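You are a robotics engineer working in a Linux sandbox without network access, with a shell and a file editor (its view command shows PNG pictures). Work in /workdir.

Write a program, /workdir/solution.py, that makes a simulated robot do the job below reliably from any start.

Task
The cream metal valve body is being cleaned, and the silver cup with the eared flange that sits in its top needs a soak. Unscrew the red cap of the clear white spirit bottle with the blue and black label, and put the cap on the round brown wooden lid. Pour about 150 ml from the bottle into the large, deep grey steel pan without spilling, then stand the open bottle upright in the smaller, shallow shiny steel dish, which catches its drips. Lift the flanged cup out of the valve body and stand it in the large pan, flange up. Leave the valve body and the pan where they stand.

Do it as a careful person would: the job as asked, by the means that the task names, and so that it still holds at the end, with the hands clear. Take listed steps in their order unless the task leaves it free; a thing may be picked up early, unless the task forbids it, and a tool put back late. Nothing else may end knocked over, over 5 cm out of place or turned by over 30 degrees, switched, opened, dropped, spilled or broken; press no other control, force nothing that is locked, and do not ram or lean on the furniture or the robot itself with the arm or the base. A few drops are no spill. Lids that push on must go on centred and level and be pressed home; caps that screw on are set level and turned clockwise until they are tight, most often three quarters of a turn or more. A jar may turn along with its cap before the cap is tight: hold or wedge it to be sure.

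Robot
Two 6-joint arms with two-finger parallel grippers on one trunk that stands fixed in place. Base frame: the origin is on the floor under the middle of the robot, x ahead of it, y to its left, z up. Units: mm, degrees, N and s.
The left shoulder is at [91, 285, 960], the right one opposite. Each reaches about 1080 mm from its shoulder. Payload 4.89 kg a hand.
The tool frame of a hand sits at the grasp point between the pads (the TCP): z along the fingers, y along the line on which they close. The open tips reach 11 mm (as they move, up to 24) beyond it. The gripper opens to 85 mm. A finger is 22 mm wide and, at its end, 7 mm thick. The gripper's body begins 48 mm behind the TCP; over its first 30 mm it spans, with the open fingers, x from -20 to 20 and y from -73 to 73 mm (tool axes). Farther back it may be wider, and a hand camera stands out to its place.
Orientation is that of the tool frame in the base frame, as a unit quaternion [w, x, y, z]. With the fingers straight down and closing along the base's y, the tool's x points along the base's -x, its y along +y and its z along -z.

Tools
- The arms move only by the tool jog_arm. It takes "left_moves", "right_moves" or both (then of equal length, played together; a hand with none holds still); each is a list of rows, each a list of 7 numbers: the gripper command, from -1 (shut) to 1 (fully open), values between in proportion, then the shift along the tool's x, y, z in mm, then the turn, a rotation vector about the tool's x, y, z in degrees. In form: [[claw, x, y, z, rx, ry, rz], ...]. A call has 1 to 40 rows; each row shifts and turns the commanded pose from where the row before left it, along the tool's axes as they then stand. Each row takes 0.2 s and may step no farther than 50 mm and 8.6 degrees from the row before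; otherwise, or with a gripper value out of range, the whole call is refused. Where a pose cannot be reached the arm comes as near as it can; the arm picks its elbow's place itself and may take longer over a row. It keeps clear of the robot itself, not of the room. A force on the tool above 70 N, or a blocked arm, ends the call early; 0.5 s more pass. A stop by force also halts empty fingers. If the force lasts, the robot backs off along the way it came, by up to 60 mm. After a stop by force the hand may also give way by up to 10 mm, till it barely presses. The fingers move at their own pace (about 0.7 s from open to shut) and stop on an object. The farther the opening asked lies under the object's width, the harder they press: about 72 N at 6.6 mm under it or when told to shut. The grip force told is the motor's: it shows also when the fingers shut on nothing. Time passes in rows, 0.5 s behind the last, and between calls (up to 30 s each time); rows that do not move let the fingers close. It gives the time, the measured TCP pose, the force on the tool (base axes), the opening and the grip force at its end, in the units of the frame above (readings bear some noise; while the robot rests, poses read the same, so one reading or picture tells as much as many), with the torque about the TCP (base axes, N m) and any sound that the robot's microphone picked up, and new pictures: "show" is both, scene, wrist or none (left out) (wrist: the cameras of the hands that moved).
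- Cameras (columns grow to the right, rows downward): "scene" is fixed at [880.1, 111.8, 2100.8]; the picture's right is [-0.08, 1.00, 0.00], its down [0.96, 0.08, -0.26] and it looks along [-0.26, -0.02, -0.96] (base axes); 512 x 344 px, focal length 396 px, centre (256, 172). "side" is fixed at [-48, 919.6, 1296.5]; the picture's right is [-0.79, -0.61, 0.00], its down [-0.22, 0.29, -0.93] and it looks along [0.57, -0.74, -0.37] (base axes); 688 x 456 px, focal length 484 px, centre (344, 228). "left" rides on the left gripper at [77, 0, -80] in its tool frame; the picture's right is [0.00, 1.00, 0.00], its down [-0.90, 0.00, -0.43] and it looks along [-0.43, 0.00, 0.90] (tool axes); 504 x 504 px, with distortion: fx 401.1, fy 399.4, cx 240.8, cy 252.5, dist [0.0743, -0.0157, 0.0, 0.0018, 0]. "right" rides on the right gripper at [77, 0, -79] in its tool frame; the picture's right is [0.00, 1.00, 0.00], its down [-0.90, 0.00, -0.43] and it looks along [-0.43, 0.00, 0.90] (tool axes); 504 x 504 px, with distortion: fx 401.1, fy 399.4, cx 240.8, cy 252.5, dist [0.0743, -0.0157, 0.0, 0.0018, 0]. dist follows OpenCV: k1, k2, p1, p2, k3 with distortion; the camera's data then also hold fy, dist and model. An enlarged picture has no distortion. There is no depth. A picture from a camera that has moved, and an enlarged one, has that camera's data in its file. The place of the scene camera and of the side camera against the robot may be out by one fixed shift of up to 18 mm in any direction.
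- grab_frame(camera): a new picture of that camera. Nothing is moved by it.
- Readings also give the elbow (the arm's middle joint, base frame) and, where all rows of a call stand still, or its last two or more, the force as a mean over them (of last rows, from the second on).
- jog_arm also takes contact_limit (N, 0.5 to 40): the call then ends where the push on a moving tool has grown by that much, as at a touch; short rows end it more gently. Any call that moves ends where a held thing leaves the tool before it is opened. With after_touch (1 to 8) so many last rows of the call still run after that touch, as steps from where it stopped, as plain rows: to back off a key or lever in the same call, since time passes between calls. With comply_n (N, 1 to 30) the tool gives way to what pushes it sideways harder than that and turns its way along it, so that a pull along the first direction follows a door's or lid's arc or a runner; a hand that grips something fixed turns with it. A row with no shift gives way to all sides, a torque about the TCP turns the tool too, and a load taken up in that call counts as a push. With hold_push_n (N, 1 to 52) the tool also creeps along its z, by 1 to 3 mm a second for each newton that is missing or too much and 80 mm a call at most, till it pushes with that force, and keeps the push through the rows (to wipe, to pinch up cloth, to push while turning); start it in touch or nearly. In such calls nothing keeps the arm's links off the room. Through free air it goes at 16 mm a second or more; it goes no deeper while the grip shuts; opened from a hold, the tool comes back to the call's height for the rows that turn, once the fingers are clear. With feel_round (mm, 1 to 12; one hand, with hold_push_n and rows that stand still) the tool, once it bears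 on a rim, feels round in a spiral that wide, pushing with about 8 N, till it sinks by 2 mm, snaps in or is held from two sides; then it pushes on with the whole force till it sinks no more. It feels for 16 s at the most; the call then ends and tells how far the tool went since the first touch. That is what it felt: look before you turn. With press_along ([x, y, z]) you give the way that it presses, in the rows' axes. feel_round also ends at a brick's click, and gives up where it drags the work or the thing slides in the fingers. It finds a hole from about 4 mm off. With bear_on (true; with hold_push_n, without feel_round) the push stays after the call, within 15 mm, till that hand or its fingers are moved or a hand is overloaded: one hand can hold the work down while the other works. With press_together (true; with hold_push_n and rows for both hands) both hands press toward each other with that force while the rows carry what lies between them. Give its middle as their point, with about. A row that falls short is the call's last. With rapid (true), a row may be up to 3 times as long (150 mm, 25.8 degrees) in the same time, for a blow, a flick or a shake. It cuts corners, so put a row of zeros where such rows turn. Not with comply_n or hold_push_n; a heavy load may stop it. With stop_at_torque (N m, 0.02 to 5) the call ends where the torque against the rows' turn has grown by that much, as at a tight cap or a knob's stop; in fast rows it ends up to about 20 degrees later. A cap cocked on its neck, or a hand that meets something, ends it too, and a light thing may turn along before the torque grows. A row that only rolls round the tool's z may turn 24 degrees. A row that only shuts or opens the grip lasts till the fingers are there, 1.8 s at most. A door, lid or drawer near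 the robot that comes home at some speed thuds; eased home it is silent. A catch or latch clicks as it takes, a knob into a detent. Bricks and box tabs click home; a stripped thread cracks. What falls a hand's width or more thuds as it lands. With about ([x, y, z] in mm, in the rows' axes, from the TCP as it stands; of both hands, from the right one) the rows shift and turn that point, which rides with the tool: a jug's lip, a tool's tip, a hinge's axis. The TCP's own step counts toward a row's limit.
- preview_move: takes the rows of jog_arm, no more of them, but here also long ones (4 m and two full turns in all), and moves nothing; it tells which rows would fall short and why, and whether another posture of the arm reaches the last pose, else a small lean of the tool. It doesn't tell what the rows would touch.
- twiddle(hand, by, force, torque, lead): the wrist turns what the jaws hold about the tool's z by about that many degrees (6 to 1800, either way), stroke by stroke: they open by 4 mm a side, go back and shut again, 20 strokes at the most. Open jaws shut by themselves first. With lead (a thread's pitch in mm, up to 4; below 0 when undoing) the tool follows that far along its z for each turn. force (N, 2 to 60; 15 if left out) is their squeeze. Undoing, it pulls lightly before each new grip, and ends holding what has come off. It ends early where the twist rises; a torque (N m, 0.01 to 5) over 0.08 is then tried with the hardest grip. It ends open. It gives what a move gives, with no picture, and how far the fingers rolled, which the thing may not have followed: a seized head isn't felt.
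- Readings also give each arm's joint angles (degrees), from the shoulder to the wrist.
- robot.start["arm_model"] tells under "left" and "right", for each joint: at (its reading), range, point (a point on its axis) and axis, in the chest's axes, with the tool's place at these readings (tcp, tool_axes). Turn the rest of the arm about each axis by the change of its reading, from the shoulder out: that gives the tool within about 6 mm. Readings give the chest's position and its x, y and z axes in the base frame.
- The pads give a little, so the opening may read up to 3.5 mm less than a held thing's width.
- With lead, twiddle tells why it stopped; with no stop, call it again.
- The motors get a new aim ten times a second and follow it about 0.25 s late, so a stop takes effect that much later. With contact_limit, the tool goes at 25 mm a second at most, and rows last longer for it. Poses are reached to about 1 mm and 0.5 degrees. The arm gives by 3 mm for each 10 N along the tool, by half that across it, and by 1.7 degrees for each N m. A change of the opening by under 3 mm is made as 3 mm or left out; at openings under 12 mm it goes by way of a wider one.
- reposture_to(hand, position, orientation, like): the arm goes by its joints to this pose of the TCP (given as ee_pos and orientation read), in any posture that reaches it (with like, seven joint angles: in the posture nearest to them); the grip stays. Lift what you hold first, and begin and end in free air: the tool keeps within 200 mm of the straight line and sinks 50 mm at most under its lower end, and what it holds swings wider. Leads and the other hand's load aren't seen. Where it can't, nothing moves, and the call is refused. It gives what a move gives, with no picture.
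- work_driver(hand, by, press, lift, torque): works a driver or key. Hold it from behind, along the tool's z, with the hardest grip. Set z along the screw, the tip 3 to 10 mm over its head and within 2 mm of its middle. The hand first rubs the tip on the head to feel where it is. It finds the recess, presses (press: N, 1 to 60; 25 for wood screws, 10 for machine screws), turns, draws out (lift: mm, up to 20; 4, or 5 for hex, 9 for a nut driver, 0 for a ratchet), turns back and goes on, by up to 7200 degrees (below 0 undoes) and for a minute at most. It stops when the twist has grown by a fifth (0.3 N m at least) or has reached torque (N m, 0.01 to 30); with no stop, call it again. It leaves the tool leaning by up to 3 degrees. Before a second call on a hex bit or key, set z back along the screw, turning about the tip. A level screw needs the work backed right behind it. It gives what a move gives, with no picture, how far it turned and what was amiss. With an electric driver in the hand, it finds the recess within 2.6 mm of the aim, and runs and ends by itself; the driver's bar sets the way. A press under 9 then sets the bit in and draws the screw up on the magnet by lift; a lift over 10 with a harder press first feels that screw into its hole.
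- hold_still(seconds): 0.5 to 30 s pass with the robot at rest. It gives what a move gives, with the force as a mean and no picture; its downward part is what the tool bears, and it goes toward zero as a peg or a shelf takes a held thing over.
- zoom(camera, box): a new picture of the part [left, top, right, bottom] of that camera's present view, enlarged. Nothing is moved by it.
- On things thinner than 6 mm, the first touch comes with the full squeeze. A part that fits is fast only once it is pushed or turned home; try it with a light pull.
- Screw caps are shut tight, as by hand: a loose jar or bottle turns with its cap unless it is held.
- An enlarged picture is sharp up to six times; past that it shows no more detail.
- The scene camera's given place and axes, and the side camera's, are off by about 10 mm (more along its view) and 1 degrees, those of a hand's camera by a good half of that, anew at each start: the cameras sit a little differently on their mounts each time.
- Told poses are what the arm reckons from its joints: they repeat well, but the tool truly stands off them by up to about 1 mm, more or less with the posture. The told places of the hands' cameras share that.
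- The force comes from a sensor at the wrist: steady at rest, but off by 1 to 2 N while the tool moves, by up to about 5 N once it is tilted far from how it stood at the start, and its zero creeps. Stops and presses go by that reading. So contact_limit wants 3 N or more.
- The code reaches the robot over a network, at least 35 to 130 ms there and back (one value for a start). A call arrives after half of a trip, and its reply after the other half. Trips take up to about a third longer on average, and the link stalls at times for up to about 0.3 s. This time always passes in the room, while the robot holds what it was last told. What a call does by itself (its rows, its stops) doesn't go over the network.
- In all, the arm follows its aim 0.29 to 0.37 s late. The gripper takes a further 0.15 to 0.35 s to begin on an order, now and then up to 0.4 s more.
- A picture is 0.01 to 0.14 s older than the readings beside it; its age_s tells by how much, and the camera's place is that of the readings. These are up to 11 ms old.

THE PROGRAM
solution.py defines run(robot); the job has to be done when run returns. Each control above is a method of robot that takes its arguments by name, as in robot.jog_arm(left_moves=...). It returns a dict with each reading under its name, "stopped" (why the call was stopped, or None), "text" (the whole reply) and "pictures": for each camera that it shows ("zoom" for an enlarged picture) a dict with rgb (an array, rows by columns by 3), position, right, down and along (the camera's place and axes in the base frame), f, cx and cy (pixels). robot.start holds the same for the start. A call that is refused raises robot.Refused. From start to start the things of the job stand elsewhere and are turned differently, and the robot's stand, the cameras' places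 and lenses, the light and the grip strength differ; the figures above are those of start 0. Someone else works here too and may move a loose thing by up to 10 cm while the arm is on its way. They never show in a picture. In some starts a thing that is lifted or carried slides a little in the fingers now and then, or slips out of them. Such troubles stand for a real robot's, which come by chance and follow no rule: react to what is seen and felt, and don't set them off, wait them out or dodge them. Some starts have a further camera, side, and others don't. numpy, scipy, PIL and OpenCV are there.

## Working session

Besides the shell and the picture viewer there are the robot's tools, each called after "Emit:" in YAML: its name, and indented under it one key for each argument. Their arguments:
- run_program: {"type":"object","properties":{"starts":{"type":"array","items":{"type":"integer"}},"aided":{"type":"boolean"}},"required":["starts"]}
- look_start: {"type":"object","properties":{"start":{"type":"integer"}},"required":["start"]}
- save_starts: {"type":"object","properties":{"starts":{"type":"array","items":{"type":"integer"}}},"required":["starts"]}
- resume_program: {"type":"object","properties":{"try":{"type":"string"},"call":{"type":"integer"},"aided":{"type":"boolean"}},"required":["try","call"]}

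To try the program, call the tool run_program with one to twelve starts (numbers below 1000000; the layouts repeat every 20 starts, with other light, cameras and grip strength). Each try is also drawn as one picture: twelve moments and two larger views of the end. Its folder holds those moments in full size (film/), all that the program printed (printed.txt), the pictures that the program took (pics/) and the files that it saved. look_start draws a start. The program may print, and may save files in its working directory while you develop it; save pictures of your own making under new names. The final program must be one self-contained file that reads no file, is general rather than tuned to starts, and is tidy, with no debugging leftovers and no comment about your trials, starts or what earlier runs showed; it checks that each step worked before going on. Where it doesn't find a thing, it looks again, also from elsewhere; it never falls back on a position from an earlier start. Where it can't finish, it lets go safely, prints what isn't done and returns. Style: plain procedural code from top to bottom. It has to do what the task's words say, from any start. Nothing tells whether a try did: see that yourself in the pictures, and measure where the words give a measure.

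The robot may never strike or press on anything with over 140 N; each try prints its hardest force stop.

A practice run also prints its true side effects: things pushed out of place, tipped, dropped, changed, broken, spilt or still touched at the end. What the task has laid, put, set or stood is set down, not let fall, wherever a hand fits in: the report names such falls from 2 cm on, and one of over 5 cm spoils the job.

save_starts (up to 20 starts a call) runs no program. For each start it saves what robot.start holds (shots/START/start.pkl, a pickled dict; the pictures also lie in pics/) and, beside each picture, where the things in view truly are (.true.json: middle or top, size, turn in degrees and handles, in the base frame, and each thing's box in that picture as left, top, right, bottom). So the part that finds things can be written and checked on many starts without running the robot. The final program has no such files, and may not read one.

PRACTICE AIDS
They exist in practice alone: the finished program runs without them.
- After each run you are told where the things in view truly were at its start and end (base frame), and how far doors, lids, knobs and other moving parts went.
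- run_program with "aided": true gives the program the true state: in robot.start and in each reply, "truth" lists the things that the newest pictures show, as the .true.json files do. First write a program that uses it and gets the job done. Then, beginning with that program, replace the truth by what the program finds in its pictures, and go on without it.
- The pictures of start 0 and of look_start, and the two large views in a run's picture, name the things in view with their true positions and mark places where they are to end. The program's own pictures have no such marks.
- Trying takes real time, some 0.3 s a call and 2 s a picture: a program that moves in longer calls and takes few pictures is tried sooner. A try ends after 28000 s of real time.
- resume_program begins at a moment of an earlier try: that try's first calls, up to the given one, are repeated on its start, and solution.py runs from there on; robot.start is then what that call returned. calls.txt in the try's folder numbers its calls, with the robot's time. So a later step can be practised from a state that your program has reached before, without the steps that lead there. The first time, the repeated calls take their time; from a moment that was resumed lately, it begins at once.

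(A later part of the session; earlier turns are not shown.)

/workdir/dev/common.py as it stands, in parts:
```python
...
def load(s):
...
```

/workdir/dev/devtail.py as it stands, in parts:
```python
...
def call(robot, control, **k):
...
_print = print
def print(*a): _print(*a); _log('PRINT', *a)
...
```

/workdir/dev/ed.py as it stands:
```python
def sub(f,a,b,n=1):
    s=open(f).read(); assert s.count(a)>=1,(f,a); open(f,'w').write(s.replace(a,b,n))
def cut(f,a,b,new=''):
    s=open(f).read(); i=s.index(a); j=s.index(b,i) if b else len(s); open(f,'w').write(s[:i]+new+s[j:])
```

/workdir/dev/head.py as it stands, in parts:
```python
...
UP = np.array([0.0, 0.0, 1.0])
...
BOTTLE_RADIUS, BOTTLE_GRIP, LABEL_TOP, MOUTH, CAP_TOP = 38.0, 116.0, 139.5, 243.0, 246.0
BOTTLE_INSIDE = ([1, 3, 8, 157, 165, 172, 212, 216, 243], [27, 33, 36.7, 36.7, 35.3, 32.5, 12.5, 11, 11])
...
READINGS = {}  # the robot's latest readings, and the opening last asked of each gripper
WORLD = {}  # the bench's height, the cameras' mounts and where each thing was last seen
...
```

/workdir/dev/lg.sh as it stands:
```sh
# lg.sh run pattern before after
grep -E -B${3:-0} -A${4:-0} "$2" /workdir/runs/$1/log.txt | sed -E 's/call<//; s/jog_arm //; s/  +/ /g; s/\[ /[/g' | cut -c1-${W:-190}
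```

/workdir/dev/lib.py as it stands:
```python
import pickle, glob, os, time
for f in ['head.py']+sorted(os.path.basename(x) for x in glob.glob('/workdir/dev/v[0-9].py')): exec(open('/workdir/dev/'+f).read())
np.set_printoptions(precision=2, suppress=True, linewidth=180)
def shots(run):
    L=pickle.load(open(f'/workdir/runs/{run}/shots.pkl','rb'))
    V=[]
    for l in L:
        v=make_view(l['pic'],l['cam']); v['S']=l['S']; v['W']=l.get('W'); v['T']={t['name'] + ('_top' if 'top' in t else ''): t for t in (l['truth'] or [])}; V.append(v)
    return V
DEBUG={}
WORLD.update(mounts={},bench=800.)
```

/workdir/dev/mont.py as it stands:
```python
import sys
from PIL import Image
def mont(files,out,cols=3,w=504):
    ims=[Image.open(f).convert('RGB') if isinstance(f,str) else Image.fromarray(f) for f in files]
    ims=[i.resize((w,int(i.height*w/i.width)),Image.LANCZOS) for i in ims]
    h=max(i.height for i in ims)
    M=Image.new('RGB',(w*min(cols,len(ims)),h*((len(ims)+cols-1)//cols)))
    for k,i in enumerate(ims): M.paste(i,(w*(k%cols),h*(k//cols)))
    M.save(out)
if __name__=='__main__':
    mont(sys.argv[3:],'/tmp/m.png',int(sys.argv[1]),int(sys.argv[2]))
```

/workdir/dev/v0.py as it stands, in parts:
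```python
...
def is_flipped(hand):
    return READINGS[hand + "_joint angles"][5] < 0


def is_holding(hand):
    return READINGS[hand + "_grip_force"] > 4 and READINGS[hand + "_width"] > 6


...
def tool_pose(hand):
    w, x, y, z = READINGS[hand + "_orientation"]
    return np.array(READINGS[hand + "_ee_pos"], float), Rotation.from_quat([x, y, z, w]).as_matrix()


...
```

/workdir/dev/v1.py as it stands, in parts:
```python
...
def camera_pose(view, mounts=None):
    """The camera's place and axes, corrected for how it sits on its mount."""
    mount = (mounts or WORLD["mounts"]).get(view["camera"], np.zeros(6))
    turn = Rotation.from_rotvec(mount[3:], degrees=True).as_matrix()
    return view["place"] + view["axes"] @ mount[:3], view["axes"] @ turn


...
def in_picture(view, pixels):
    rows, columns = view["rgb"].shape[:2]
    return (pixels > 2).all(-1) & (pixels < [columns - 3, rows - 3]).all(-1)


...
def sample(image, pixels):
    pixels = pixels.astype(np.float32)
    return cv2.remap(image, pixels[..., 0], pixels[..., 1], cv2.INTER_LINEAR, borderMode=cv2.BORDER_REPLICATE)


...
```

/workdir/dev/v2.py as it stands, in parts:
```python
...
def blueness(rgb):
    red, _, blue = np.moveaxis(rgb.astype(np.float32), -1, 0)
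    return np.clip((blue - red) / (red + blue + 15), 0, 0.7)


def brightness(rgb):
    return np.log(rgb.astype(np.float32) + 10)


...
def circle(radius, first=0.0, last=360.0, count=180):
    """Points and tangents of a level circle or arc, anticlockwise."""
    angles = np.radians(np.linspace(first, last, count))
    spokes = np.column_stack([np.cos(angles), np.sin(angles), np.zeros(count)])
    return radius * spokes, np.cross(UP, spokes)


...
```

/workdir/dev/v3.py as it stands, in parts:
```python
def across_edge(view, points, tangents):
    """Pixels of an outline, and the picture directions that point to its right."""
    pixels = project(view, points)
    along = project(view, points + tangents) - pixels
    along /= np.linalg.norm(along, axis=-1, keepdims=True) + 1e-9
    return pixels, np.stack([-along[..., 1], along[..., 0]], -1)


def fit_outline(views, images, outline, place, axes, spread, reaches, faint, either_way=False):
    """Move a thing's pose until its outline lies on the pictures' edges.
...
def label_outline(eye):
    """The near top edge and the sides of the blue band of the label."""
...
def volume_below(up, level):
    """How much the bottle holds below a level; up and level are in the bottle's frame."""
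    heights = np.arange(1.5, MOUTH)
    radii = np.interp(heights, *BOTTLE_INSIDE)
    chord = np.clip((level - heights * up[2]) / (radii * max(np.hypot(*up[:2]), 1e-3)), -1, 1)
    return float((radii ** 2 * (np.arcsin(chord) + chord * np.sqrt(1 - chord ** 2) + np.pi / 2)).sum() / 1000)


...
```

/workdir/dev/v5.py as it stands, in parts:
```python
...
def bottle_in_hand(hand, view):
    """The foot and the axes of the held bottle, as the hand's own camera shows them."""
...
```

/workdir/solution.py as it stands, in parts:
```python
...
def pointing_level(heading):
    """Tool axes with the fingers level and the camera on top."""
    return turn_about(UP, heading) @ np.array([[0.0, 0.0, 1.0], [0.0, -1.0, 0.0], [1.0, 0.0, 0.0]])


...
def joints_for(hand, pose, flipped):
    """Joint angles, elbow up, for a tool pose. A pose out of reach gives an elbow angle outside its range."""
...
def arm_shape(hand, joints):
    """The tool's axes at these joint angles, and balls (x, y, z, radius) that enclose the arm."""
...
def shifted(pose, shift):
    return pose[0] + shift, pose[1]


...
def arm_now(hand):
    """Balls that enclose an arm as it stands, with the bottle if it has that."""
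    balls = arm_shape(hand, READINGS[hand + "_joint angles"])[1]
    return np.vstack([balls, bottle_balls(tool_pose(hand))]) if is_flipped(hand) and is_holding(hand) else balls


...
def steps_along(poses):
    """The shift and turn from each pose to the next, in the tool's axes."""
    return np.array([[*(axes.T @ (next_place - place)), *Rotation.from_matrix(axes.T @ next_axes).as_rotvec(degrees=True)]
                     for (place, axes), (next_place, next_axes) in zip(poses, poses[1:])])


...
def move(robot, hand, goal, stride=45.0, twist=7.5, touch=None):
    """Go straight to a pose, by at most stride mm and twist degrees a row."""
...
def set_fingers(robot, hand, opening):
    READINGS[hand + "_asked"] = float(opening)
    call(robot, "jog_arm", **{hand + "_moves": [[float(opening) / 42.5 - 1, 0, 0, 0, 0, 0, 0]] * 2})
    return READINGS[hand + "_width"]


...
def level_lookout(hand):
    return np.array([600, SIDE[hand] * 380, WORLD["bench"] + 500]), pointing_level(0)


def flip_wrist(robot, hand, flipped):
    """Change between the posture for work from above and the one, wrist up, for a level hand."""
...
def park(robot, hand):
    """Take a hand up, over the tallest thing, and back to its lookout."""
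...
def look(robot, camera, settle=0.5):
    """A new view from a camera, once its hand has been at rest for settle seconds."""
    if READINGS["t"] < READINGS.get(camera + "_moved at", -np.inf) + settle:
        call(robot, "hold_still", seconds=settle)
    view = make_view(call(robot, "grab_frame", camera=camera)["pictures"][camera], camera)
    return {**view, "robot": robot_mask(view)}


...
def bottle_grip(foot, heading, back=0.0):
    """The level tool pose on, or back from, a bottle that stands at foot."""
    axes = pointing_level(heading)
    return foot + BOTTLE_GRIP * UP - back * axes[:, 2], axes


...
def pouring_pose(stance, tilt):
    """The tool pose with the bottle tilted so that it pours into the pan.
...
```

```bash
cd /workdir && W=150 sh dev/lg.sh 012_start14 "squeeze_bottle|carry_bottle|tilt_bottle|l call<stand_bottle" | grep -v '^--' | sed -E 's/<take_bottle//; s/\|\|.* in l/ in/'; for s in 16 3; do W=120 sh dev/lg.sh 012_start$s "squeeze_bottle" | grep -v '^--'; done; sh dev/lg.sh 012_start14 "192.3 +fit_label"
```

```text
 79.2 #47 l set_fingers<squeeze_bottle [587.3 5.7 916.8] w 72.5 12.8 F [3.3, 4.7, 1.4]  in [5.2
 80.3 #48 l set_fingers<squeeze_bottle [587.2 4.9 916.8] w 75.1 0.8 F [3.8, 4.8, 1.4]  in [5.2 
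 81.8 #49 l set_fingers<squeeze_bottle [587.2 5.2 917.1] w 72.0 15.7 F [3.2, 4.7, 0.6]  in [4.9
 83.5 #50 l set_fingers<squeeze_bottle [587.4 5.2 916.1] w 74.9 0.1 F [3.4, 4.4, 0.1] || cap [589. 4. 1036.] tilt 0 yaw 118.0
 85.0 #51 l set_fingers<squeeze_bottle [587.3 5.4 916.3] w 71.5 18.1 F [3.3, 4.5, 1.3]  in [5.7
 154.8 #80 l carry_bottle [587.4 5.6 1021.7] w 71.3 14.2 F [3.6, 3.2, -4.4]  in [3.3 0.8 2.1]
 159.6 #84 l carry_bottle [509.6 214. 1021.3] w 71.3 14.4 F [3.5, 1.8, -4.2]  in [3.7 -0. 2.4]
 163.6 #85 l tilt_bottle<gauge_bottle [510.6 213.6 983.4] w 70.8 12.4 F [3.6, 2.1, -4.2]  in [-4.3 -0.4 
 167.9 #88 l tilt_bottle<pour [510.2 213.8 963.1] w 70.8 12.4 F [3.2, 2.1, -4.3]  in [-3.9 -0.3 0.8]
 172.4 #92 l tilt_bottle<let_run [510.1 213.4 953.5] w 70.8 12.7 F [3.1, 2.4, -3.6]  in [-3.4 -0.3 0.9]
 183.8 #108 l tilt_bottle<pour [510.1 213.8 963.6] w 70.8 12.2 F [3.4, 2.1, -3.2]  in [-3.8 0.2 0.9]
 191.2 #111 l tilt_bottle<pour [509.1 213.7 1021.5] w 70.8 11.6 F [3.1, 2.4, -3.7]  in [-11.5 -0.4 0.9]
 193.8 #114 l carry_bottle [509.3 214.3 1051.6] w 70.8 11.3 F [3.8, 1.9, -3.5]  in [-10.6 0.2 0.7]
 197.2 #115 l carry_bottle [587.1 4.6 1050.6] w 70.8 11.6 F [3.4, 2.3, -3.1]  in [-13.6 -0.3 -0.1]
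 201.1 #118 l carry_bottle [587.3 5.6 977.6] w 70.8 10.9 F [3.2, 2.2, -2.6]  in [-13.6 -0.4 0.6]
 206.9 #119 l stand_bottle [588.5 5.7 936.8] w 70.8 10.9 F [2.9, 1.9, 0.7] stopped in row 26 (left hand): the force on the tool changed by as much as 
 78.1 #47 l set_fingers<squeeze_bottle<take_bottle [597. -75.9 916.7] w 71.7 9.9 F [-7.0, -1.8, 0.5] 
 79.8 #48 l set_fingers<squeeze_bottle<take_bottle [597. -75.9 916.7] w 74.5 0.1 F [-7.1, -2.0, 0.1] 
 81.2 #49 l set_fingers<squeeze_bottle<take_bottle [596.6 -75.9 916.7] w 70.0 20.5 F [-7.3, -1.3, 1.1] 
 79.9 #47 l set_fingers<squeeze_bottle<take_bottle [660.7 234.7 915. ] w 71.5 9.2 F [2.6, -3.1, -0.7] || bottle [662. 23
 81.7 #48 l set_fingers<squeeze_bottle<take_bottle [660.7 234.7 915. ] w 74.5 0.0 F [2.8, -2.3, -0.7] || bottle [662. 23
 83.2 #49 l set_fingers<squeeze_bottle<take_bottle [660.6 234.5 915.1] w 70.8 14.5 F [2.6, -3.2, 0.0] || bottle [662. 23
 85.0 #50 l set_fingers<squeeze_bottle<take_bottle [661. 235.1 915.1] w 73.5 0.1 F [2.9, -3.2, -0.4] || cap [662. 235. 1
 86.5 #51 l set_fingers<squeeze_bottle<take_bottle [660.8 235.2 915.5] w 69.5 21.7 F [2.4, -2.7, 0.7] || bottle [663. 23
 192.3 fit_label [9. -0.2 36.4] lean -0.0 0.07
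 192.3 fit_label [0.4 -0.7 1.6] lean 2.7 0.58
 192.3 fit_label [-35.3 0.7 51.1] lean 1.3 0.11
 192.3 fit_label [0.4 -0.7 1.8] lean 10.6 0.57
 192.3 fit_label [3.3 -1.3 25.8] lean 0.0 0.03
```

```bash
cd /workdir/dev && cat > t_show.py <<'E'
from lib import *
from mont import mont
import sys
ims=[]
for a in sys.argv[3:]:
    run,idx=a.split(':'); V=shots(run)
    ims+=[V[int(i)]['rgb'] for i in idx.split(',')]
mont(ims,'/tmp/m.png',int(sys.argv[1]),int(sys.argv[2]))
E
sh lg.sh 012_start14 "shot .*(see_volume|lift_bottle|stand_bottle)" | grep -v '^--' | cut -c1-60; python3 t_show.py 4 450 012_start14:25,26,34,35,36,37 012_start16:41,42
```

```text
 155.9 #82 shot 23 left look<lift_bottle<bring_to_pan bottle
 165.6 #87 shot 25 left look<see_volume<gauge_bottle
 170.4 #90 shot 26 left look<see_volume<pour
 174.6 #95 shot 28 left look<see_volume<let_run
 175.9 #97 shot 29 left look<see_volume<let_run
 177.2 #99 shot 30 left look<see_volume<let_run
 178.5 #101 shot 31 left look<see_volume<let_run
 179.8 #103 shot 32 left look<see_volume<let_run
 181.0 #105 shot 33 left look<see_volume<let_run
 182.3 #107 shot 34 left look<see_volume<let_run
 186.4 #110 shot 35 left look<see_volume<pour
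 192.3 #113 shot 36 left look<lift_bottle<stand_bottle_in_di
 198.3 #117 shot 37 left look<stand_bottle<put_bottle_back
 211.9 #123 shot 38 left look<sight_bottle<stand_bottle
```

View /tmp/m.png

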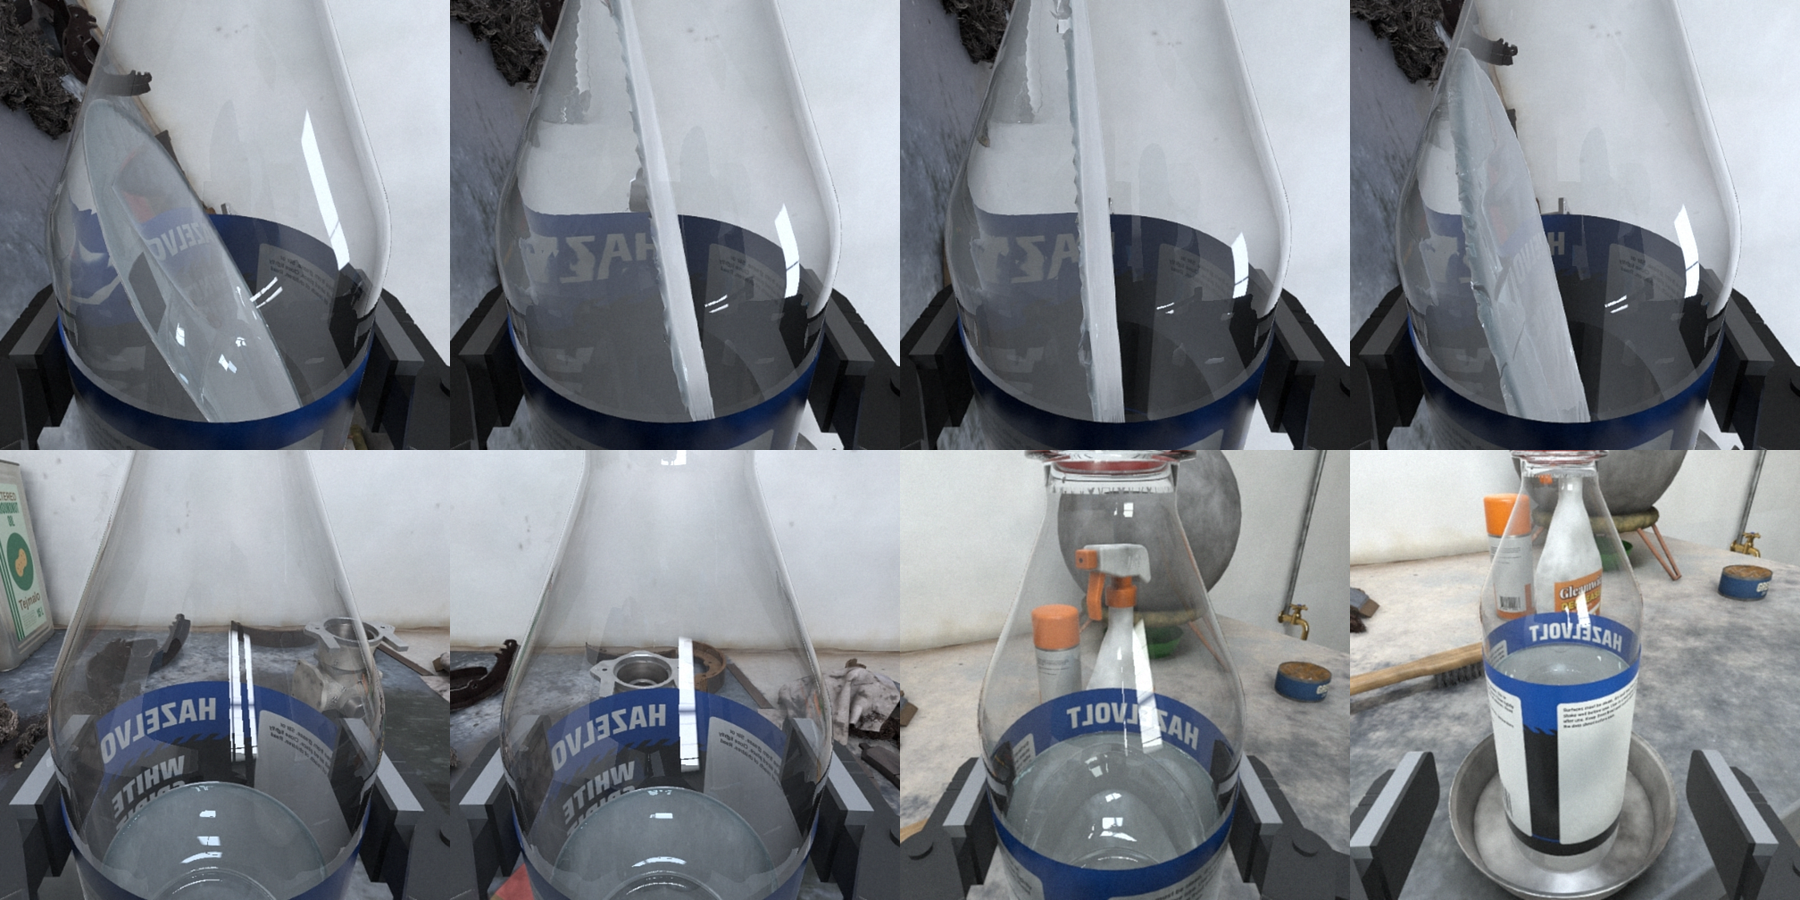

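```bash
cd /workdir/dev && cat > t_up.py <<'E'
from lib import *
from mont import mont
import sys
def full_outline(eye):
    facing = np.degrees(np.arctan2(eye[1], eye[0]))
    half = np.degrees(np.arccos(min(BOTTLE_RADIUS / np.hypot(*eye[:2]), 0.9)))
    p,t=label_outline(eye)
    fp,ft=circle(BOTTLE_RADIUS, facing+half+25, facing+360-half-25, 60)
    return np.vstack([p,fp]),np.vstack([t,ft])
def upright_votes(view, foot, axes, hs):
    eye=(camera_pose(view)[0]-foot)@axes; up=axes[2]
    image = cv2.GaussianBlur(brightness(view["rgb"]), None, 1.0); out=[]; P=[]
    for h in hs:
        line,tan=circle(np.interp(h,*BOTTLE_INSIDE),count=400)
        line[:,2]=h-line[:,:2]@up[:2]/up[2]
        pixels,normals=across_edge(view,foot+line@axes.T,tan@axes.T)
        over_label = eye + (line - eye) * np.minimum((eye[2] - LABEL_TOP) / np.maximum(eye[2] - line[:, 2:], 1), 1)
        shown = (np.hypot(*over_label[:, :2].T) < BOTTLE_RADIUS - 1) & in_picture(view, pixels)
        tangents = normals[:, ::-1] * [1, -1]
        a, b, c, d = sample(image, pixels + 1.5 * np.array([normals, -normals, tangents, -tangents]))
        across, along = ((a - b) ** 2).sum(1), ((c - d) ** 2).sum(1)
        lengths = np.linalg.norm(np.gradient(pixels, axis=0), axis=1)
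        out.append(((across - 2 * along) / (across + 2 * along + 0.1 ** 2) * lengths * shown).sum()); P.append(pixels[shown])
    return np.array(out),P
ims=[]
for run in sys.argv[1:]:
    L=pickle.load(open(f'/workdir/runs/{run}/shots.pkl','rb')); V=shots(run)
    for i,(l,v) in enumerate(zip(L,V)):
        WORLD.update(v['W']); READINGS.update(v['S']); h=v['camera']
        if h!='scene' and is_flipped(h) and is_holding(h) and tool_pose(h)[1][2,0]>0.98:
            foot,axes=bottle_in_hand(h,v)
            lab,ax2,sh=fit_outline([v],[blueness(v['rgb'])],full_outline,foot+LABEL_TOP*axes[:,2],axes,np.array([20,20,20,.01,8,.01]),(25,16,8,4,4),0.06)
            foot2=lab-LABEL_TOP*ax2[:,2]
            hs=np.arange(60,175,0.25); vo,P=upright_votes(v,foot2,ax2,hs); vo[abs(hs-LABEL_TOP)<2.6]=0; k=vo.argmax()
            p,R=tool_pose(h); t=v['T'].get('white spirit bottle')
            print(run,i,l['who'][2:3],'share %.2f'%sh,'lean',np.degrees(np.arcsin(ax2[:,2]@R[:,2])).round(1),'mid',(foot2+121.5*ax2[:,2]-p)@R,'true',t and (np.array(t['centre'])-p)@R,t and t['tilt'],'level',hs[k],'V %.0f'%volume_below(UP,hs[k]),'%.0f/%.0f'%(vo[k],vo[abs(hs-hs[k])>3].max()))
            im=v['rgb'].copy()
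            for q in P[k][::6]: cv2.circle(im,tuple(q.round().astype(int).tolist()),1,(255,0,0),-1)
            if 'lift_bottle' in l['who'][:3] or run.startswith('010'): ims.append(im[180:])
mont(ims[-12:],'/tmp/m.png',4,450)
E
python3 t_up.py 010_start1 012_start3 012_start14 012_start16
```

```text
010_start1 15 ['unscrew_cap'] share 0.83 lean -1.3 mid [2.   1.27 4.65] true [ 4.1  -0.15 -0.48] 0 level 136.75 V 571 293/52
010_start1 48 ['stand_bottle'] share 0.82 lean -1.4 mid [1.7  0.41 5.08] true [3.1  0.01 0.44] 1 level 87.75 V 363 120/89
012_start3 16 ['lift_bottle'] share 0.81 lean -2.1 mid [ 2.9  -1.09  4.26] true [6.2  1.06 1.74] 0 level 113.0 V 469 212/162
012_start3 17 ['cap_on_bottle'] share 0.85 lean -1.9 mid [ 2.99 -2.38  3.28] true [6.09 0.03 2.22] 0 level 113.25 V 469 207/137
012_start3 21 ['lift_bottle'] share 0.84 lean -3.0 mid [ 2.59 -2.43  3.16] true [6.3  0.78 1.98] 1 level 112.5 V 467 202/165
012_start3 25 ['lift_bottle'] share 0.82 lean -3.2 mid [ 2.9  -1.49  3.85] true [6.3  1.19 2.4 ] 1 level 113.0 V 469 186/150
012_start3 27 ['lift_bottle'] share 0.89 lean -3.0 mid [2.96 0.   4.27] true [5.8  0.19 1.17] 1 level 113.0 V 469 191/161
012_start3 40 ['lift_bottle'] share 0.82 lean -3.0 mid [ 3.2  -0.27  4.3 ] true [6.09 0.36 2.25] 1 level 132.5 V 552 178/147
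012_start3 45 ['stand_bottle'] share 0.79 lean -3.0 mid [ 2.66 -2.23  3.46] true [6.3  1.05 2.25] 1 level 142.25 V 592 196/128
012_start14 16 ['cap_on_bottle'] share 0.84 lean -1.3 mid [5.57 1.25 4.4 ] true [ 5.61 -0.16  2.88] 0 level 131.25 V 545 162/116
012_start14 23 ['lift_bottle'] share 0.82 lean -1.6 mid [3.43 1.09 3.92] true [2.6  0.72 2.22] 0 level 131.25 V 545 160/100
012_start14 36 ['lift_bottle'] share 0.62 lean -4.1 mid [-10.26   0.53   1.08] true [-10.9   -0.16   0.87] 3 level 142.25 V 592 212/160
012_start14 37 ['stand_bottle'] share 0.51 lean -4.6 mid [-13.03   0.64   0.62] true [-13.7   -0.06  -0.22] 3 level 142.5 V 594 242/138
012_start16 16 ['cap_on_bottle'] share 0.48 lean -1.4 mid [3.48 1.08 5.63] true [5.18 0.05 3.54] 0 level 156.0 V 651 454/61
012_start16 20 ['lift_bottle'] share 0.48 lean -2.2 mid [4.42 1.09 6.2 ] true [5.2  0.32 4.78] 0 level 155.5 V 649 387/133
012_start16 24 ['lift_bottle'] share 0.47 lean -2.0 mid [0.69 0.9  5.15] true [1.29 0.2  4.7 ] 1 level 156.5 V 653 378/109
012_start16 36 ['lift_bottle'] share 0.86 lean -2.2 mid [1.09 0.69 5.21] true [ 1.51 -0.01  4.4 ] 1 level 142.25 V 592 189/159
012_start16 41 ['stand_bottle'] share 0.89 lean -4.1 mid [-5.23  1.22  6.51] true [-3.7   0.28  5.12] 3 level 142.25 V 592 250/149
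```

View /tmp/m.png

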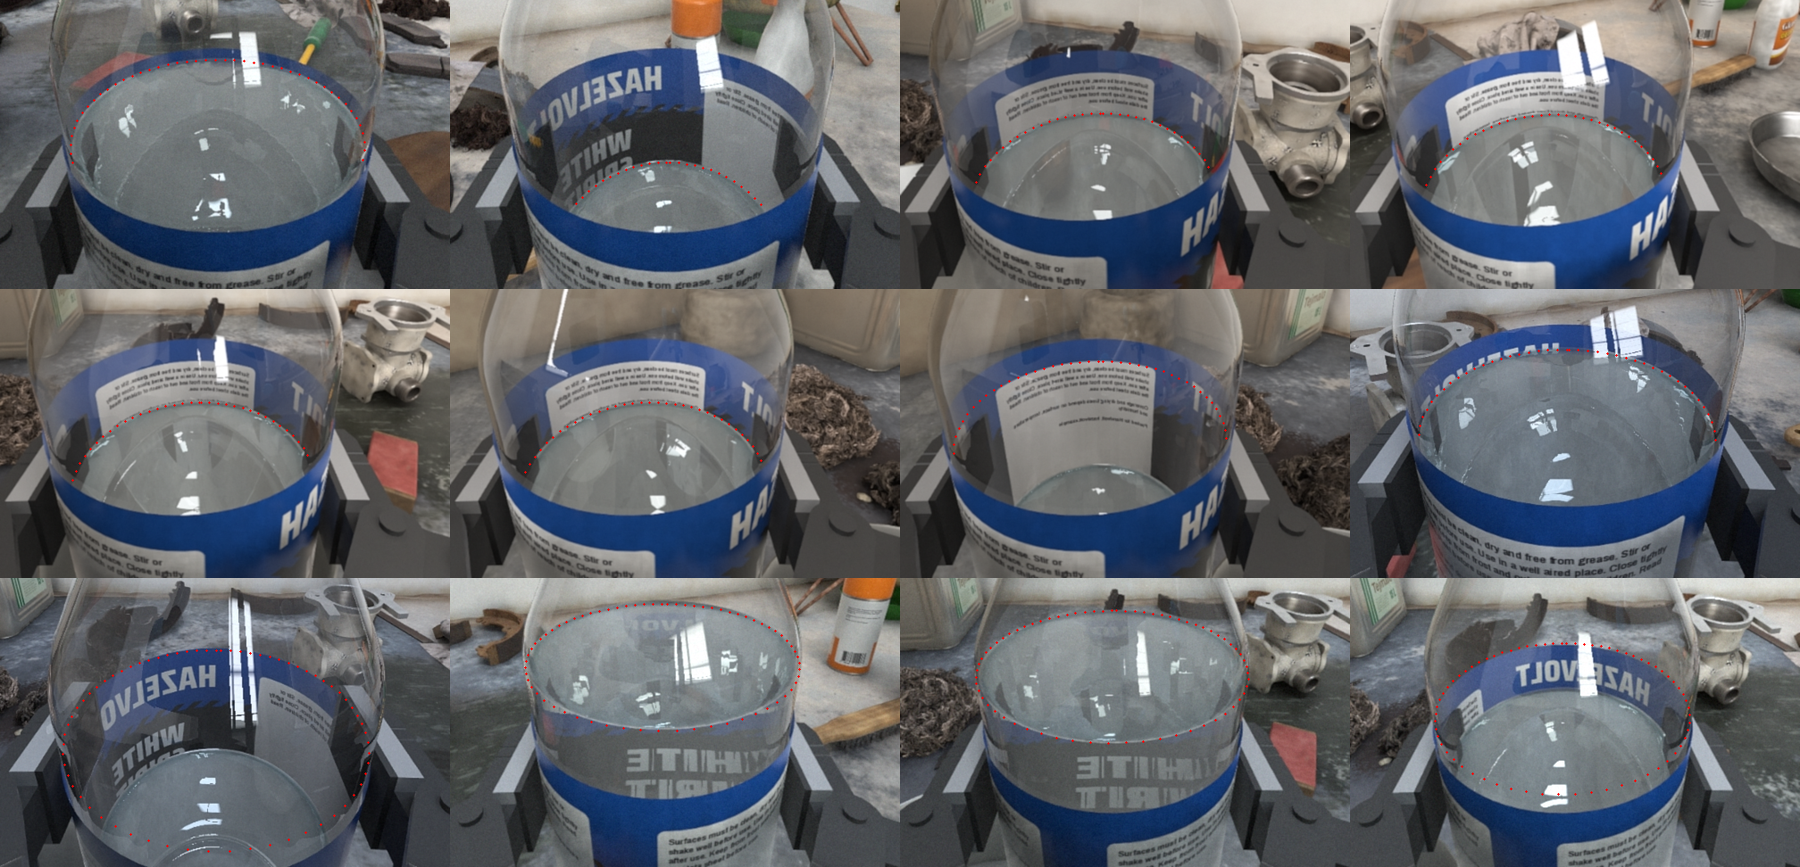

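```bash
cd /workdir/dev && python3 - <<'E'
from ed import *
sub('t_up.py',"k=vo.argmax()","vo[(hs>125)&('fill' in v['W'] or i==48)]=0; k=vo.argmax()")
sub('t_up.py',"            print(run","            if 'fill' in v['W'] or i==48: print(run")
E
python3 t_up.py 010_start1 012_start3 012_start14 012_start16 | sed -E 's/mid.*level/level/'
```

```text
010_start1 48 ['stand_bottle'] share 0.82 lean -1.4 level 87.75 V 363 120/89
012_start3 40 ['lift_bottle'] share 0.82 lean -3.0 level 78.75 V 325 147/117
012_start3 45 ['stand_bottle'] share 0.79 lean -3.0 level 80.25 V 329 128/101
012_start14 36 ['lift_bottle'] share 0.62 lean -4.1 level 92.25 V 380 160/86
012_start14 37 ['stand_bottle'] share 0.51 lean -4.6 level 92.0 V 380 138/112
012_start16 36 ['lift_bottle'] share 0.86 lean -2.2 level 120.75 V 503 159/48
012_start16 41 ['stand_bottle'] share 0.89 lean -4.1 level 120.25 V 499 149/48
```

```bash
cd /workdir/dev && cat > x_self.py <<'E'

def run(robot):
    READINGS.update(robot.start, left_asked=85.0, right_asked=85.0)
    WORLD.update({"bench": 800., "mounts": {}, "uncapped": False, "cup grip": None})
    def pv(hand, poses, tag):
        rows = [[1, *s] for s in steps_along([tool_pose(hand)] + poses).tolist()]
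        r = robot.preview_move(**{hand + "_moves": rows}); _print(tag, {k: v for k, v in r.items() if k not in ('text', 'pictures')} if tag == 'ok' else '', r['text'][:520]); return r
    park(robot, "right"); flip_wrist(robot, "left", True)
    st = (np.array([680, 412, 800.]), 60, -1)
    move(robot, "left", shifted(pouring_pose(st, 0), 0 * UP))
    pv("left", [pouring_pose(st, 10)], 'ok')
    pv("left", [pouring_pose(st, t) for t in (20, 30, 40, 60)], 'tilt')
    _print([joints_for("left", pouring_pose(st, t), True) for t in (0, 32, 60)], READINGS['left_joint angles'])
    move(robot, "left", level_lookout("left"))
    move(robot, "left", (np.array([480, -100, 1150.]), pointing_level(-30)))
    move(robot, "left", (np.array([456, -347, 1060.]), pointing_level(-30)))
    pv("left", [shifted(tool_pose("left"), z * UP) for z in (30, 50, 70)], 'rise')
    a = arm_shape("left", joints_for("left", shifted(tool_pose("left"), 40 * UP), True))[1]; b = arm_now("right")
    d = np.linalg.norm(a[:, None, :3] - b[:, :3], axis=2) - a[:, None, 3] - b[:, 3]
    _print([(np.unravel_index(i, d.shape), round(d.ravel()[i])) for i in np.argsort(d.ravel())[:4]])
E
cat head.py v[0-9].py devtail.py x_self.py > ../solution.py
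```

```text
(no output)
```

Emit:
run_program:
  starts: [16]
  aided: true

```text
start 16: the program ran to its end; ended at 20 s after 10 calls; force stops 0; side effects: none; picture: runs/013_start16/film.png
truly, at the start (base frame, mm): white spirit bottle middle [600.0, -77.0, 921.0], turned 53.0 degrees; wooden lid middle [521.0, 96.0, 819.0], turned 15.0 degrees; wash pan middle [592.0, 494.0, 838.0], turned 77.0 degrees; parts dish top [538.0, -395.0, 814.0], turned -98.0 degrees; flanged cup middle [961.0, 135.0, 905.0], turned -82.0 degrees; wash pan top [592.0, 494.0, 804.0], turned 77.0 degrees; lid middle [600.0, -77.0, 1035.0], turned 53.0 degrees; steel parts dish middle [538.0, -395.0, 821.0], turned -98.0 degrees; degreaser spray trigger middle [777.0, -516.0, 1025.0], turned to -0.0 degrees (shut 0.0, open 20.0)
truly, at the end (base frame, mm): white spirit bottle middle [600.0, -77.0, 921.0], turned 53.0 degrees; wooden lid middle [521.0, 96.0, 819.0], turned 15.0 degrees; wash pan middle [592.0, 494.0, 838.0], turned 77.0 degrees; parts dish top [538.0, -395.0, 814.0], turned -98.0 degrees; flanged cup middle [961.0, 135.0, 905.0], turned -82.0 degrees; wash pan top [592.0, 494.0, 804.0], turned 77.0 degrees; steel parts dish middle [538.0, -395.0, 821.0], turned -98.0 degrees; lid middle [600.0, -77.0, 1035.0], turned 53.0 degrees; degreaser spray trigger middle [777.0, -516.0, 1025.0], turned to -0.0 degrees (shut 0.0, open 20.0); wire brush middle [765.0, -350.0, 820.0], turned -86.0 degrees; degreaser spray middle [790.0, -550.0, 935.0], turned -70.0 degrees
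truly, parts that move: degreaser spray trigger turns from 0 (shut) to 20 (open) degrees: -0 at the start, -0 to -0 on the way, -0 at the end
ok {'stopped': None, 'every row is in reach': '', 'truth': [{'name': 'white spirit bottle', 'centre': [600.0, -77.0, 921.0], 'size': [76.0, 76.0, 243.0], 'yaw': 53.0, 'tilt': 0, 'foot_top_z': [800.0, 1043.0]}, {'name': 'wooden lid', 'centre': [521.0, 96.0, 819.0], 'size': [130.0, 130.0, 38.0], 'yaw': 15.0, 'tilt': 0, 'foot_top_z': [800.0, 838.0]}, {'name': 'wash pan', 'centre': [592.0, 494.0, 838.0], 'size': [210.0, 205.0, 76.0], 'yaw': 77.0, 'tilt': 0, 'foot_top_z': [800.0, 876.0]}, {'name': 'parts dish', 'top': [538.0, -395.0, 814.0], 'size': [94.0, 94.0], 'yaw': -98.0}, {'name': 'flanged cup', 'centre': [961.0, 135.0, 905.0], 'size': [128.0, 104.0, 56.0], 'yaw': -82.0, 'tilt': 7, 'foot_top_z': [869.0, 941.0]}, {'name': 'wash pan', 'top': [592.0, 494.0, 804.0], 'size': [130.0, 130.0], 'yaw': 77.0}, {'name': 'flake of brake lining', 'centre': [798.0, 595.0, 801.0], 'size': [11.0, 30.0, 3.0], 'yaw': -82.0, 'tilt': 0, 'foot_top_z': [800.0, 803.0]}, {'name': 'oily cotton waste', 'centre': [889.0, 473.0, 819.0], 'corners': [[975.0, 453.0, 815.0], [855.0, 551.0, 815.0], [808.0, 478.0, 815.0], [924.0, 380.0, 814.0]], 'top_z': 852.0}, {'name': 'degreaser spray trigger', 'centre': [777.0, -516.0, 1025.0], 'handles': [[775.0, -509.0, 1020.0]], 'moves': 'turns', 'axis': [-0.94, -0.34, 0.0], 'pivot': [779.0, -520.0, 1048.0], 'now': -0.0, 'shut_open': [0.0, 20.0]}, {'name': 'pale cotton waste', 'centre': [866.0, 674.0, 825.0], 'corners': [[947.0, 697.0, 812.0], [914.0, 748.0, 813.0], [766.0, 697.0, 813.0], [827.0, 595.0, 814.0]], 'top_z': 866.0}, {'name': 'sanding block', 'centre': [782.0, 205.0, 813.0], 'size': [95.0, 47.0, 26.0], 'yaw': -28.0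, 'tilt': 0, 'foot_top_z': [800.0, 826.0]}, {'name': 'lid', 'centre': [600.0, -77.0, 1035.0], 'size': [35.0, 35.0, 22.0], 'yaw': 53.0, 'tilt': 0, 'foot_top_z': [1024.0, 1046.0]}]} every row is in reach
tilt  left hand would fall short: row 3, 4 (row 3: the arm would meet the robot's body; short by 8.0 mm and 12.0 degrees; another posture of the arm reaches the last pose)
[array([   1.5,   10.6,    0. ,  120.3,   40.9, -151.5,    0. ]), array([   1.5,   11.8,    0. ,  121. ,   42.8, -151.5,  -32. ]), array([   1.5,   14.6,    0. ,  122.4,   47. , -151.5,  -60. ])] [1.5, 10.5, 0.0, 120.6, 41.3, -151.3, -0.3]
rise  every row is in reach
[((np.int64(12), np.int64(22)), 13), ((np.int64(10), np.int64(23)), 26), ((np.int64(12), np.int64(21)), 31), ((np.int64(9), np.int64(23)), 35)]
```

```bash
cd /workdir/dev && cat > x_dent.py <<'E'

def run(robot):
    READINGS.update(robot.start, left_asked=85.0, right_asked=85.0)
    WORLD.update({"bench": 800., "mounts": {}, "uncapped": False, "cup grip": None})
    T = {t['name']: t for t in robot.start['truth']}
    b = np.array([*T['white spirit bottle']['centre'][:2], 800.])
    goal = {662: 26, 589: 32, 600: 40}[int(b[0])]
    park(robot, "right"); flip_wrist(robot, "left", True)
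    move(robot, "left", bottle_grip(b + 215 * UP, -10, 100)); move(robot, "left", bottle_grip(b, -10, 100)); move(robot, "left", bottle_grip(b, -10, 0), 15)
    def probe(o):
        set_fingers(robot, "left", 77); set_fingers(robot, "left", o); call(robot, "hold_still", seconds=1)
        return o, READINGS['left_width'], READINGS['left_grip_force']
    o = 70.5; _print(probe(o))
    while True:
        o -= 1.3; r = probe(o); _print(r, probe(70.5))
        if r[2] > goal - 2: break
    probe(o); call(robot, "hold_still", seconds=10); _print(READINGS['left_width'], READINGS['left_grip_force'], probe(70.5))
    set_fingers(robot, "left", 85); move(robot, "left", bottle_grip(b, -10, 100)); look(robot, "left")
E
cat head.py v[0-9].py devtail.py x_dent.py > ../solution.py
```

```text
(no output)
```

Emit:
run_program:
  starts: [3,14,16]
  aided: true

```text
start 3: the program ran to its end; ended at 80 s after 44 calls; force stops 0; side effects: none; picture: runs/014_start3/film.png
truly, at the start (base frame, mm): white spirit bottle middle [662.0, 234.0, 921.0], turned 7.0 degrees; wooden lid middle [630.0, 72.0, 819.0], turned -3.0 degrees; wash pan middle [675.0, 411.0, 838.0], turned -174.0 degrees; parts dish top [565.0, -307.0, 814.0], turned 163.0 degrees; flanged cup middle [961.0, 135.0, 905.0], turned -82.0 degrees; wash pan top [675.0, 411.0, 804.0], turned -174.0 degrees; lid middle [662.0, 234.0, 1035.0], turned 7.0 degrees
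truly, at the end (base frame, mm): white spirit bottle middle [664.0, 233.0, 921.0], turned 5.0 degrees; wooden lid middle [630.0, 72.0, 819.0], turned -3.0 degrees; wash pan middle [675.0, 411.0, 838.0], turned -174.0 degrees; parts dish top [565.0, -307.0, 814.0], turned 163.0 degrees; flanged cup middle [961.0, 135.0, 905.0], turned -82.0 degrees; wash pan top [675.0, 411.0, 804.0], turned -174.0 degrees; lid middle [664.0, 233.0, 1035.0], turned 5.0 degrees; sanding block middle [782.0, 205.0, 813.0], turned -28.0 degrees; oily cotton waste middle [889.0, 473.0, 819.0]; degreaser spray trigger middle [777.0, -516.0, 1025.0], turned to -0.0 degrees (shut 0.0, open 20.0); valve body middle [961.0, 135.0, 841.0], turned -70.0 degrees; screwdriver middle [831.0, -16.0, 810.0], turned 150.0 degrees
truly, parts that move: degreaser spray trigger turns from 0 (shut) to 20 (open) degrees: -0 at the start, -0 to -0 on the way, -0 at the end
(70.5, 71.5, 8.2)
(69.2, 71.2, 10.9) (70.5, 72.0, 6.2)
(67.9, 70.0, 16.4) (70.5, 71.5, 6.7)
(66.60000000000001, 69.5, 20.4) (70.5, 71.5, 6.7)
(65.30000000000001, 69.2, 25.9) (70.5, 71.5, 5.7)
69.2 24.7 (70.5, 71.5, 5.5)

start 14: the program ran to its end; ended at 91 s after 50 calls; force stops 0; side effects: none; picture: runs/014_start14/film.png
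truly, at the start (base frame, mm): white spirit bottle middle [589.0, 6.0, 921.0], turned 120.0 degrees; wooden lid middle [541.0, -362.0, 819.0], turned -144.0 degrees; wash pan middle [509.0, 364.0, 838.0], turned -153.0 degrees; parts dish top [543.0, -550.0, 814.0], turned 83.0 degrees; flanged cup middle [911.0, 35.0, 905.0], turned -82.0 degrees; wash pan top [509.0, 364.0, 804.0], turned -153.0 degrees; lid middle [589.0, 6.0, 1035.0], turned 120.0 degrees
truly, at the end (base frame, mm): white spirit bottle middle [593.0, 5.0, 921.0], turned 123.0 degrees; wooden lid middle [541.0, -362.0, 819.0], turned -144.0 degrees; wash pan middle [509.0, 364.0, 838.0], turned -153.0 degrees; parts dish top [543.0, -550.0, 814.0], turned 83.0 degrees; flanged cup middle [911.0, 35.0, 905.0], turned -82.0 degrees; wash pan top [509.0, 364.0, 804.0], turned -153.0 degrees; lid middle [593.0, 5.0, 1035.0], turned 123.0 degrees; sanding block middle [732.0, 105.0, 813.0], turned -28.0 degrees; brake pad middle [738.0, -255.0, 806.0], turned -120.0 degrees; screwdriver middle [781.0, -116.0, 810.0], turned 150.0 degrees; degreaser spray trigger middle [727.0, -616.0, 1025.0], turned to -0.0 degrees (shut 0.0, open 20.0); valve body middle [911.0, 35.0, 841.0], turned -70.0 degrees
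truly, parts that move: degreaser spray trigger turns from 0 (shut) to 20 (open) degrees: -0 at the start, -0 to -0 on the way, -0 at the end
(70.5, 72.0, 11.2)
(69.2, 72.0, 11.5) (70.5, 72.5, 8.9)
(67.9, 70.8, 17.2) (70.5, 72.5, 8.9)
(66.60000000000001, 70.1, 24.6) (70.5, 72.5, 7.9)
(65.30000000000001, 69.6, 28.9) (70.5, 72.0, 8.8)
(64.00000000000001, 69.1, 32.6) (70.5, 72.0, 7.0)
69.1 32.1 (70.5, 71.5, 6.6)

start 16: the program ran to its end; ended at 86 s after 44 calls; force stops 0; side effects: none; picture: runs/014_start16/film.png
truly, at the start (base frame, mm): white spirit bottle middle [600.0, -77.0, 921.0], turned 53.0 degrees; wooden lid middle [521.0, 96.0, 819.0], turned 15.0 degrees; wash pan middle [592.0, 494.0, 838.0], turned 77.0 degrees; parts dish top [538.0, -395.0, 814.0], turned -98.0 degrees; flanged cup middle [961.0, 135.0, 905.0], turned -82.0 degrees; wash pan top [592.0, 494.0, 804.0], turned 77.0 degrees; lid middle [600.0, -77.0, 1035.0], turned 53.0 degrees; steel parts dish middle [538.0, -395.0, 821.0], turned -98.0 degrees; degreaser spray trigger middle [777.0, -516.0, 1025.0], turned to -0.0 degrees (shut 0.0, open 20.0)
truly, at the end (base frame, mm): white spirit bottle middle [603.0, -78.0, 921.0], turned 54.0 degrees; wooden lid middle [521.0, 96.0, 819.0], turned 15.0 degrees; wash pan middle [592.0, 494.0, 838.0], turned 77.0 degrees; parts dish top [538.0, -395.0, 814.0], turned -98.0 degrees; flanged cup middle [961.0, 135.0, 905.0], turned -82.0 degrees; wash pan top [592.0, 494.0, 804.0], turned 77.0 degrees; lid middle [603.0, -78.0, 1035.0], turned 54.0 degrees; brake pad middle [788.0, -155.0, 806.0], turned -120.0 degrees; steel parts dish middle [538.0, -395.0, 821.0], turned -98.0 degrees; screwdriver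 middle [831.0, -16.0, 810.0], turned 150.0 degrees; sanding block middle [782.0, 205.0, 813.0], turned -28.0 degrees; degreaser spray trigger middle [777.0, -516.0, 1025.0], turned to -0.0 degrees (shut 0.0, open 20.0); wire brush middle [765.0, -350.0, 820.0], turned -86.0 degrees; brake pad middle [915.0, -128.0, 806.0], turned 173.0 degrees
truly, parts that move: degreaser spray trigger turns from 0 (shut) to 20 (open) degrees: -0 at the start, -0 to -0 on the way, -0 at the end
(70.5, 72.4, 14.8)
(69.2, 71.7, 22.6) (70.5, 72.4, 14.5)
(67.9, 70.7, 29.3) (70.5, 72.4, 13.5)
(66.60000000000001, 70.4, 36.1) (70.5, 72.4, 16.0)
(65.30000000000001, 69.7, 50.0) (70.5, 72.1, 18.4)
69.7 50.5 (70.5, 72.1, 16.9)
```

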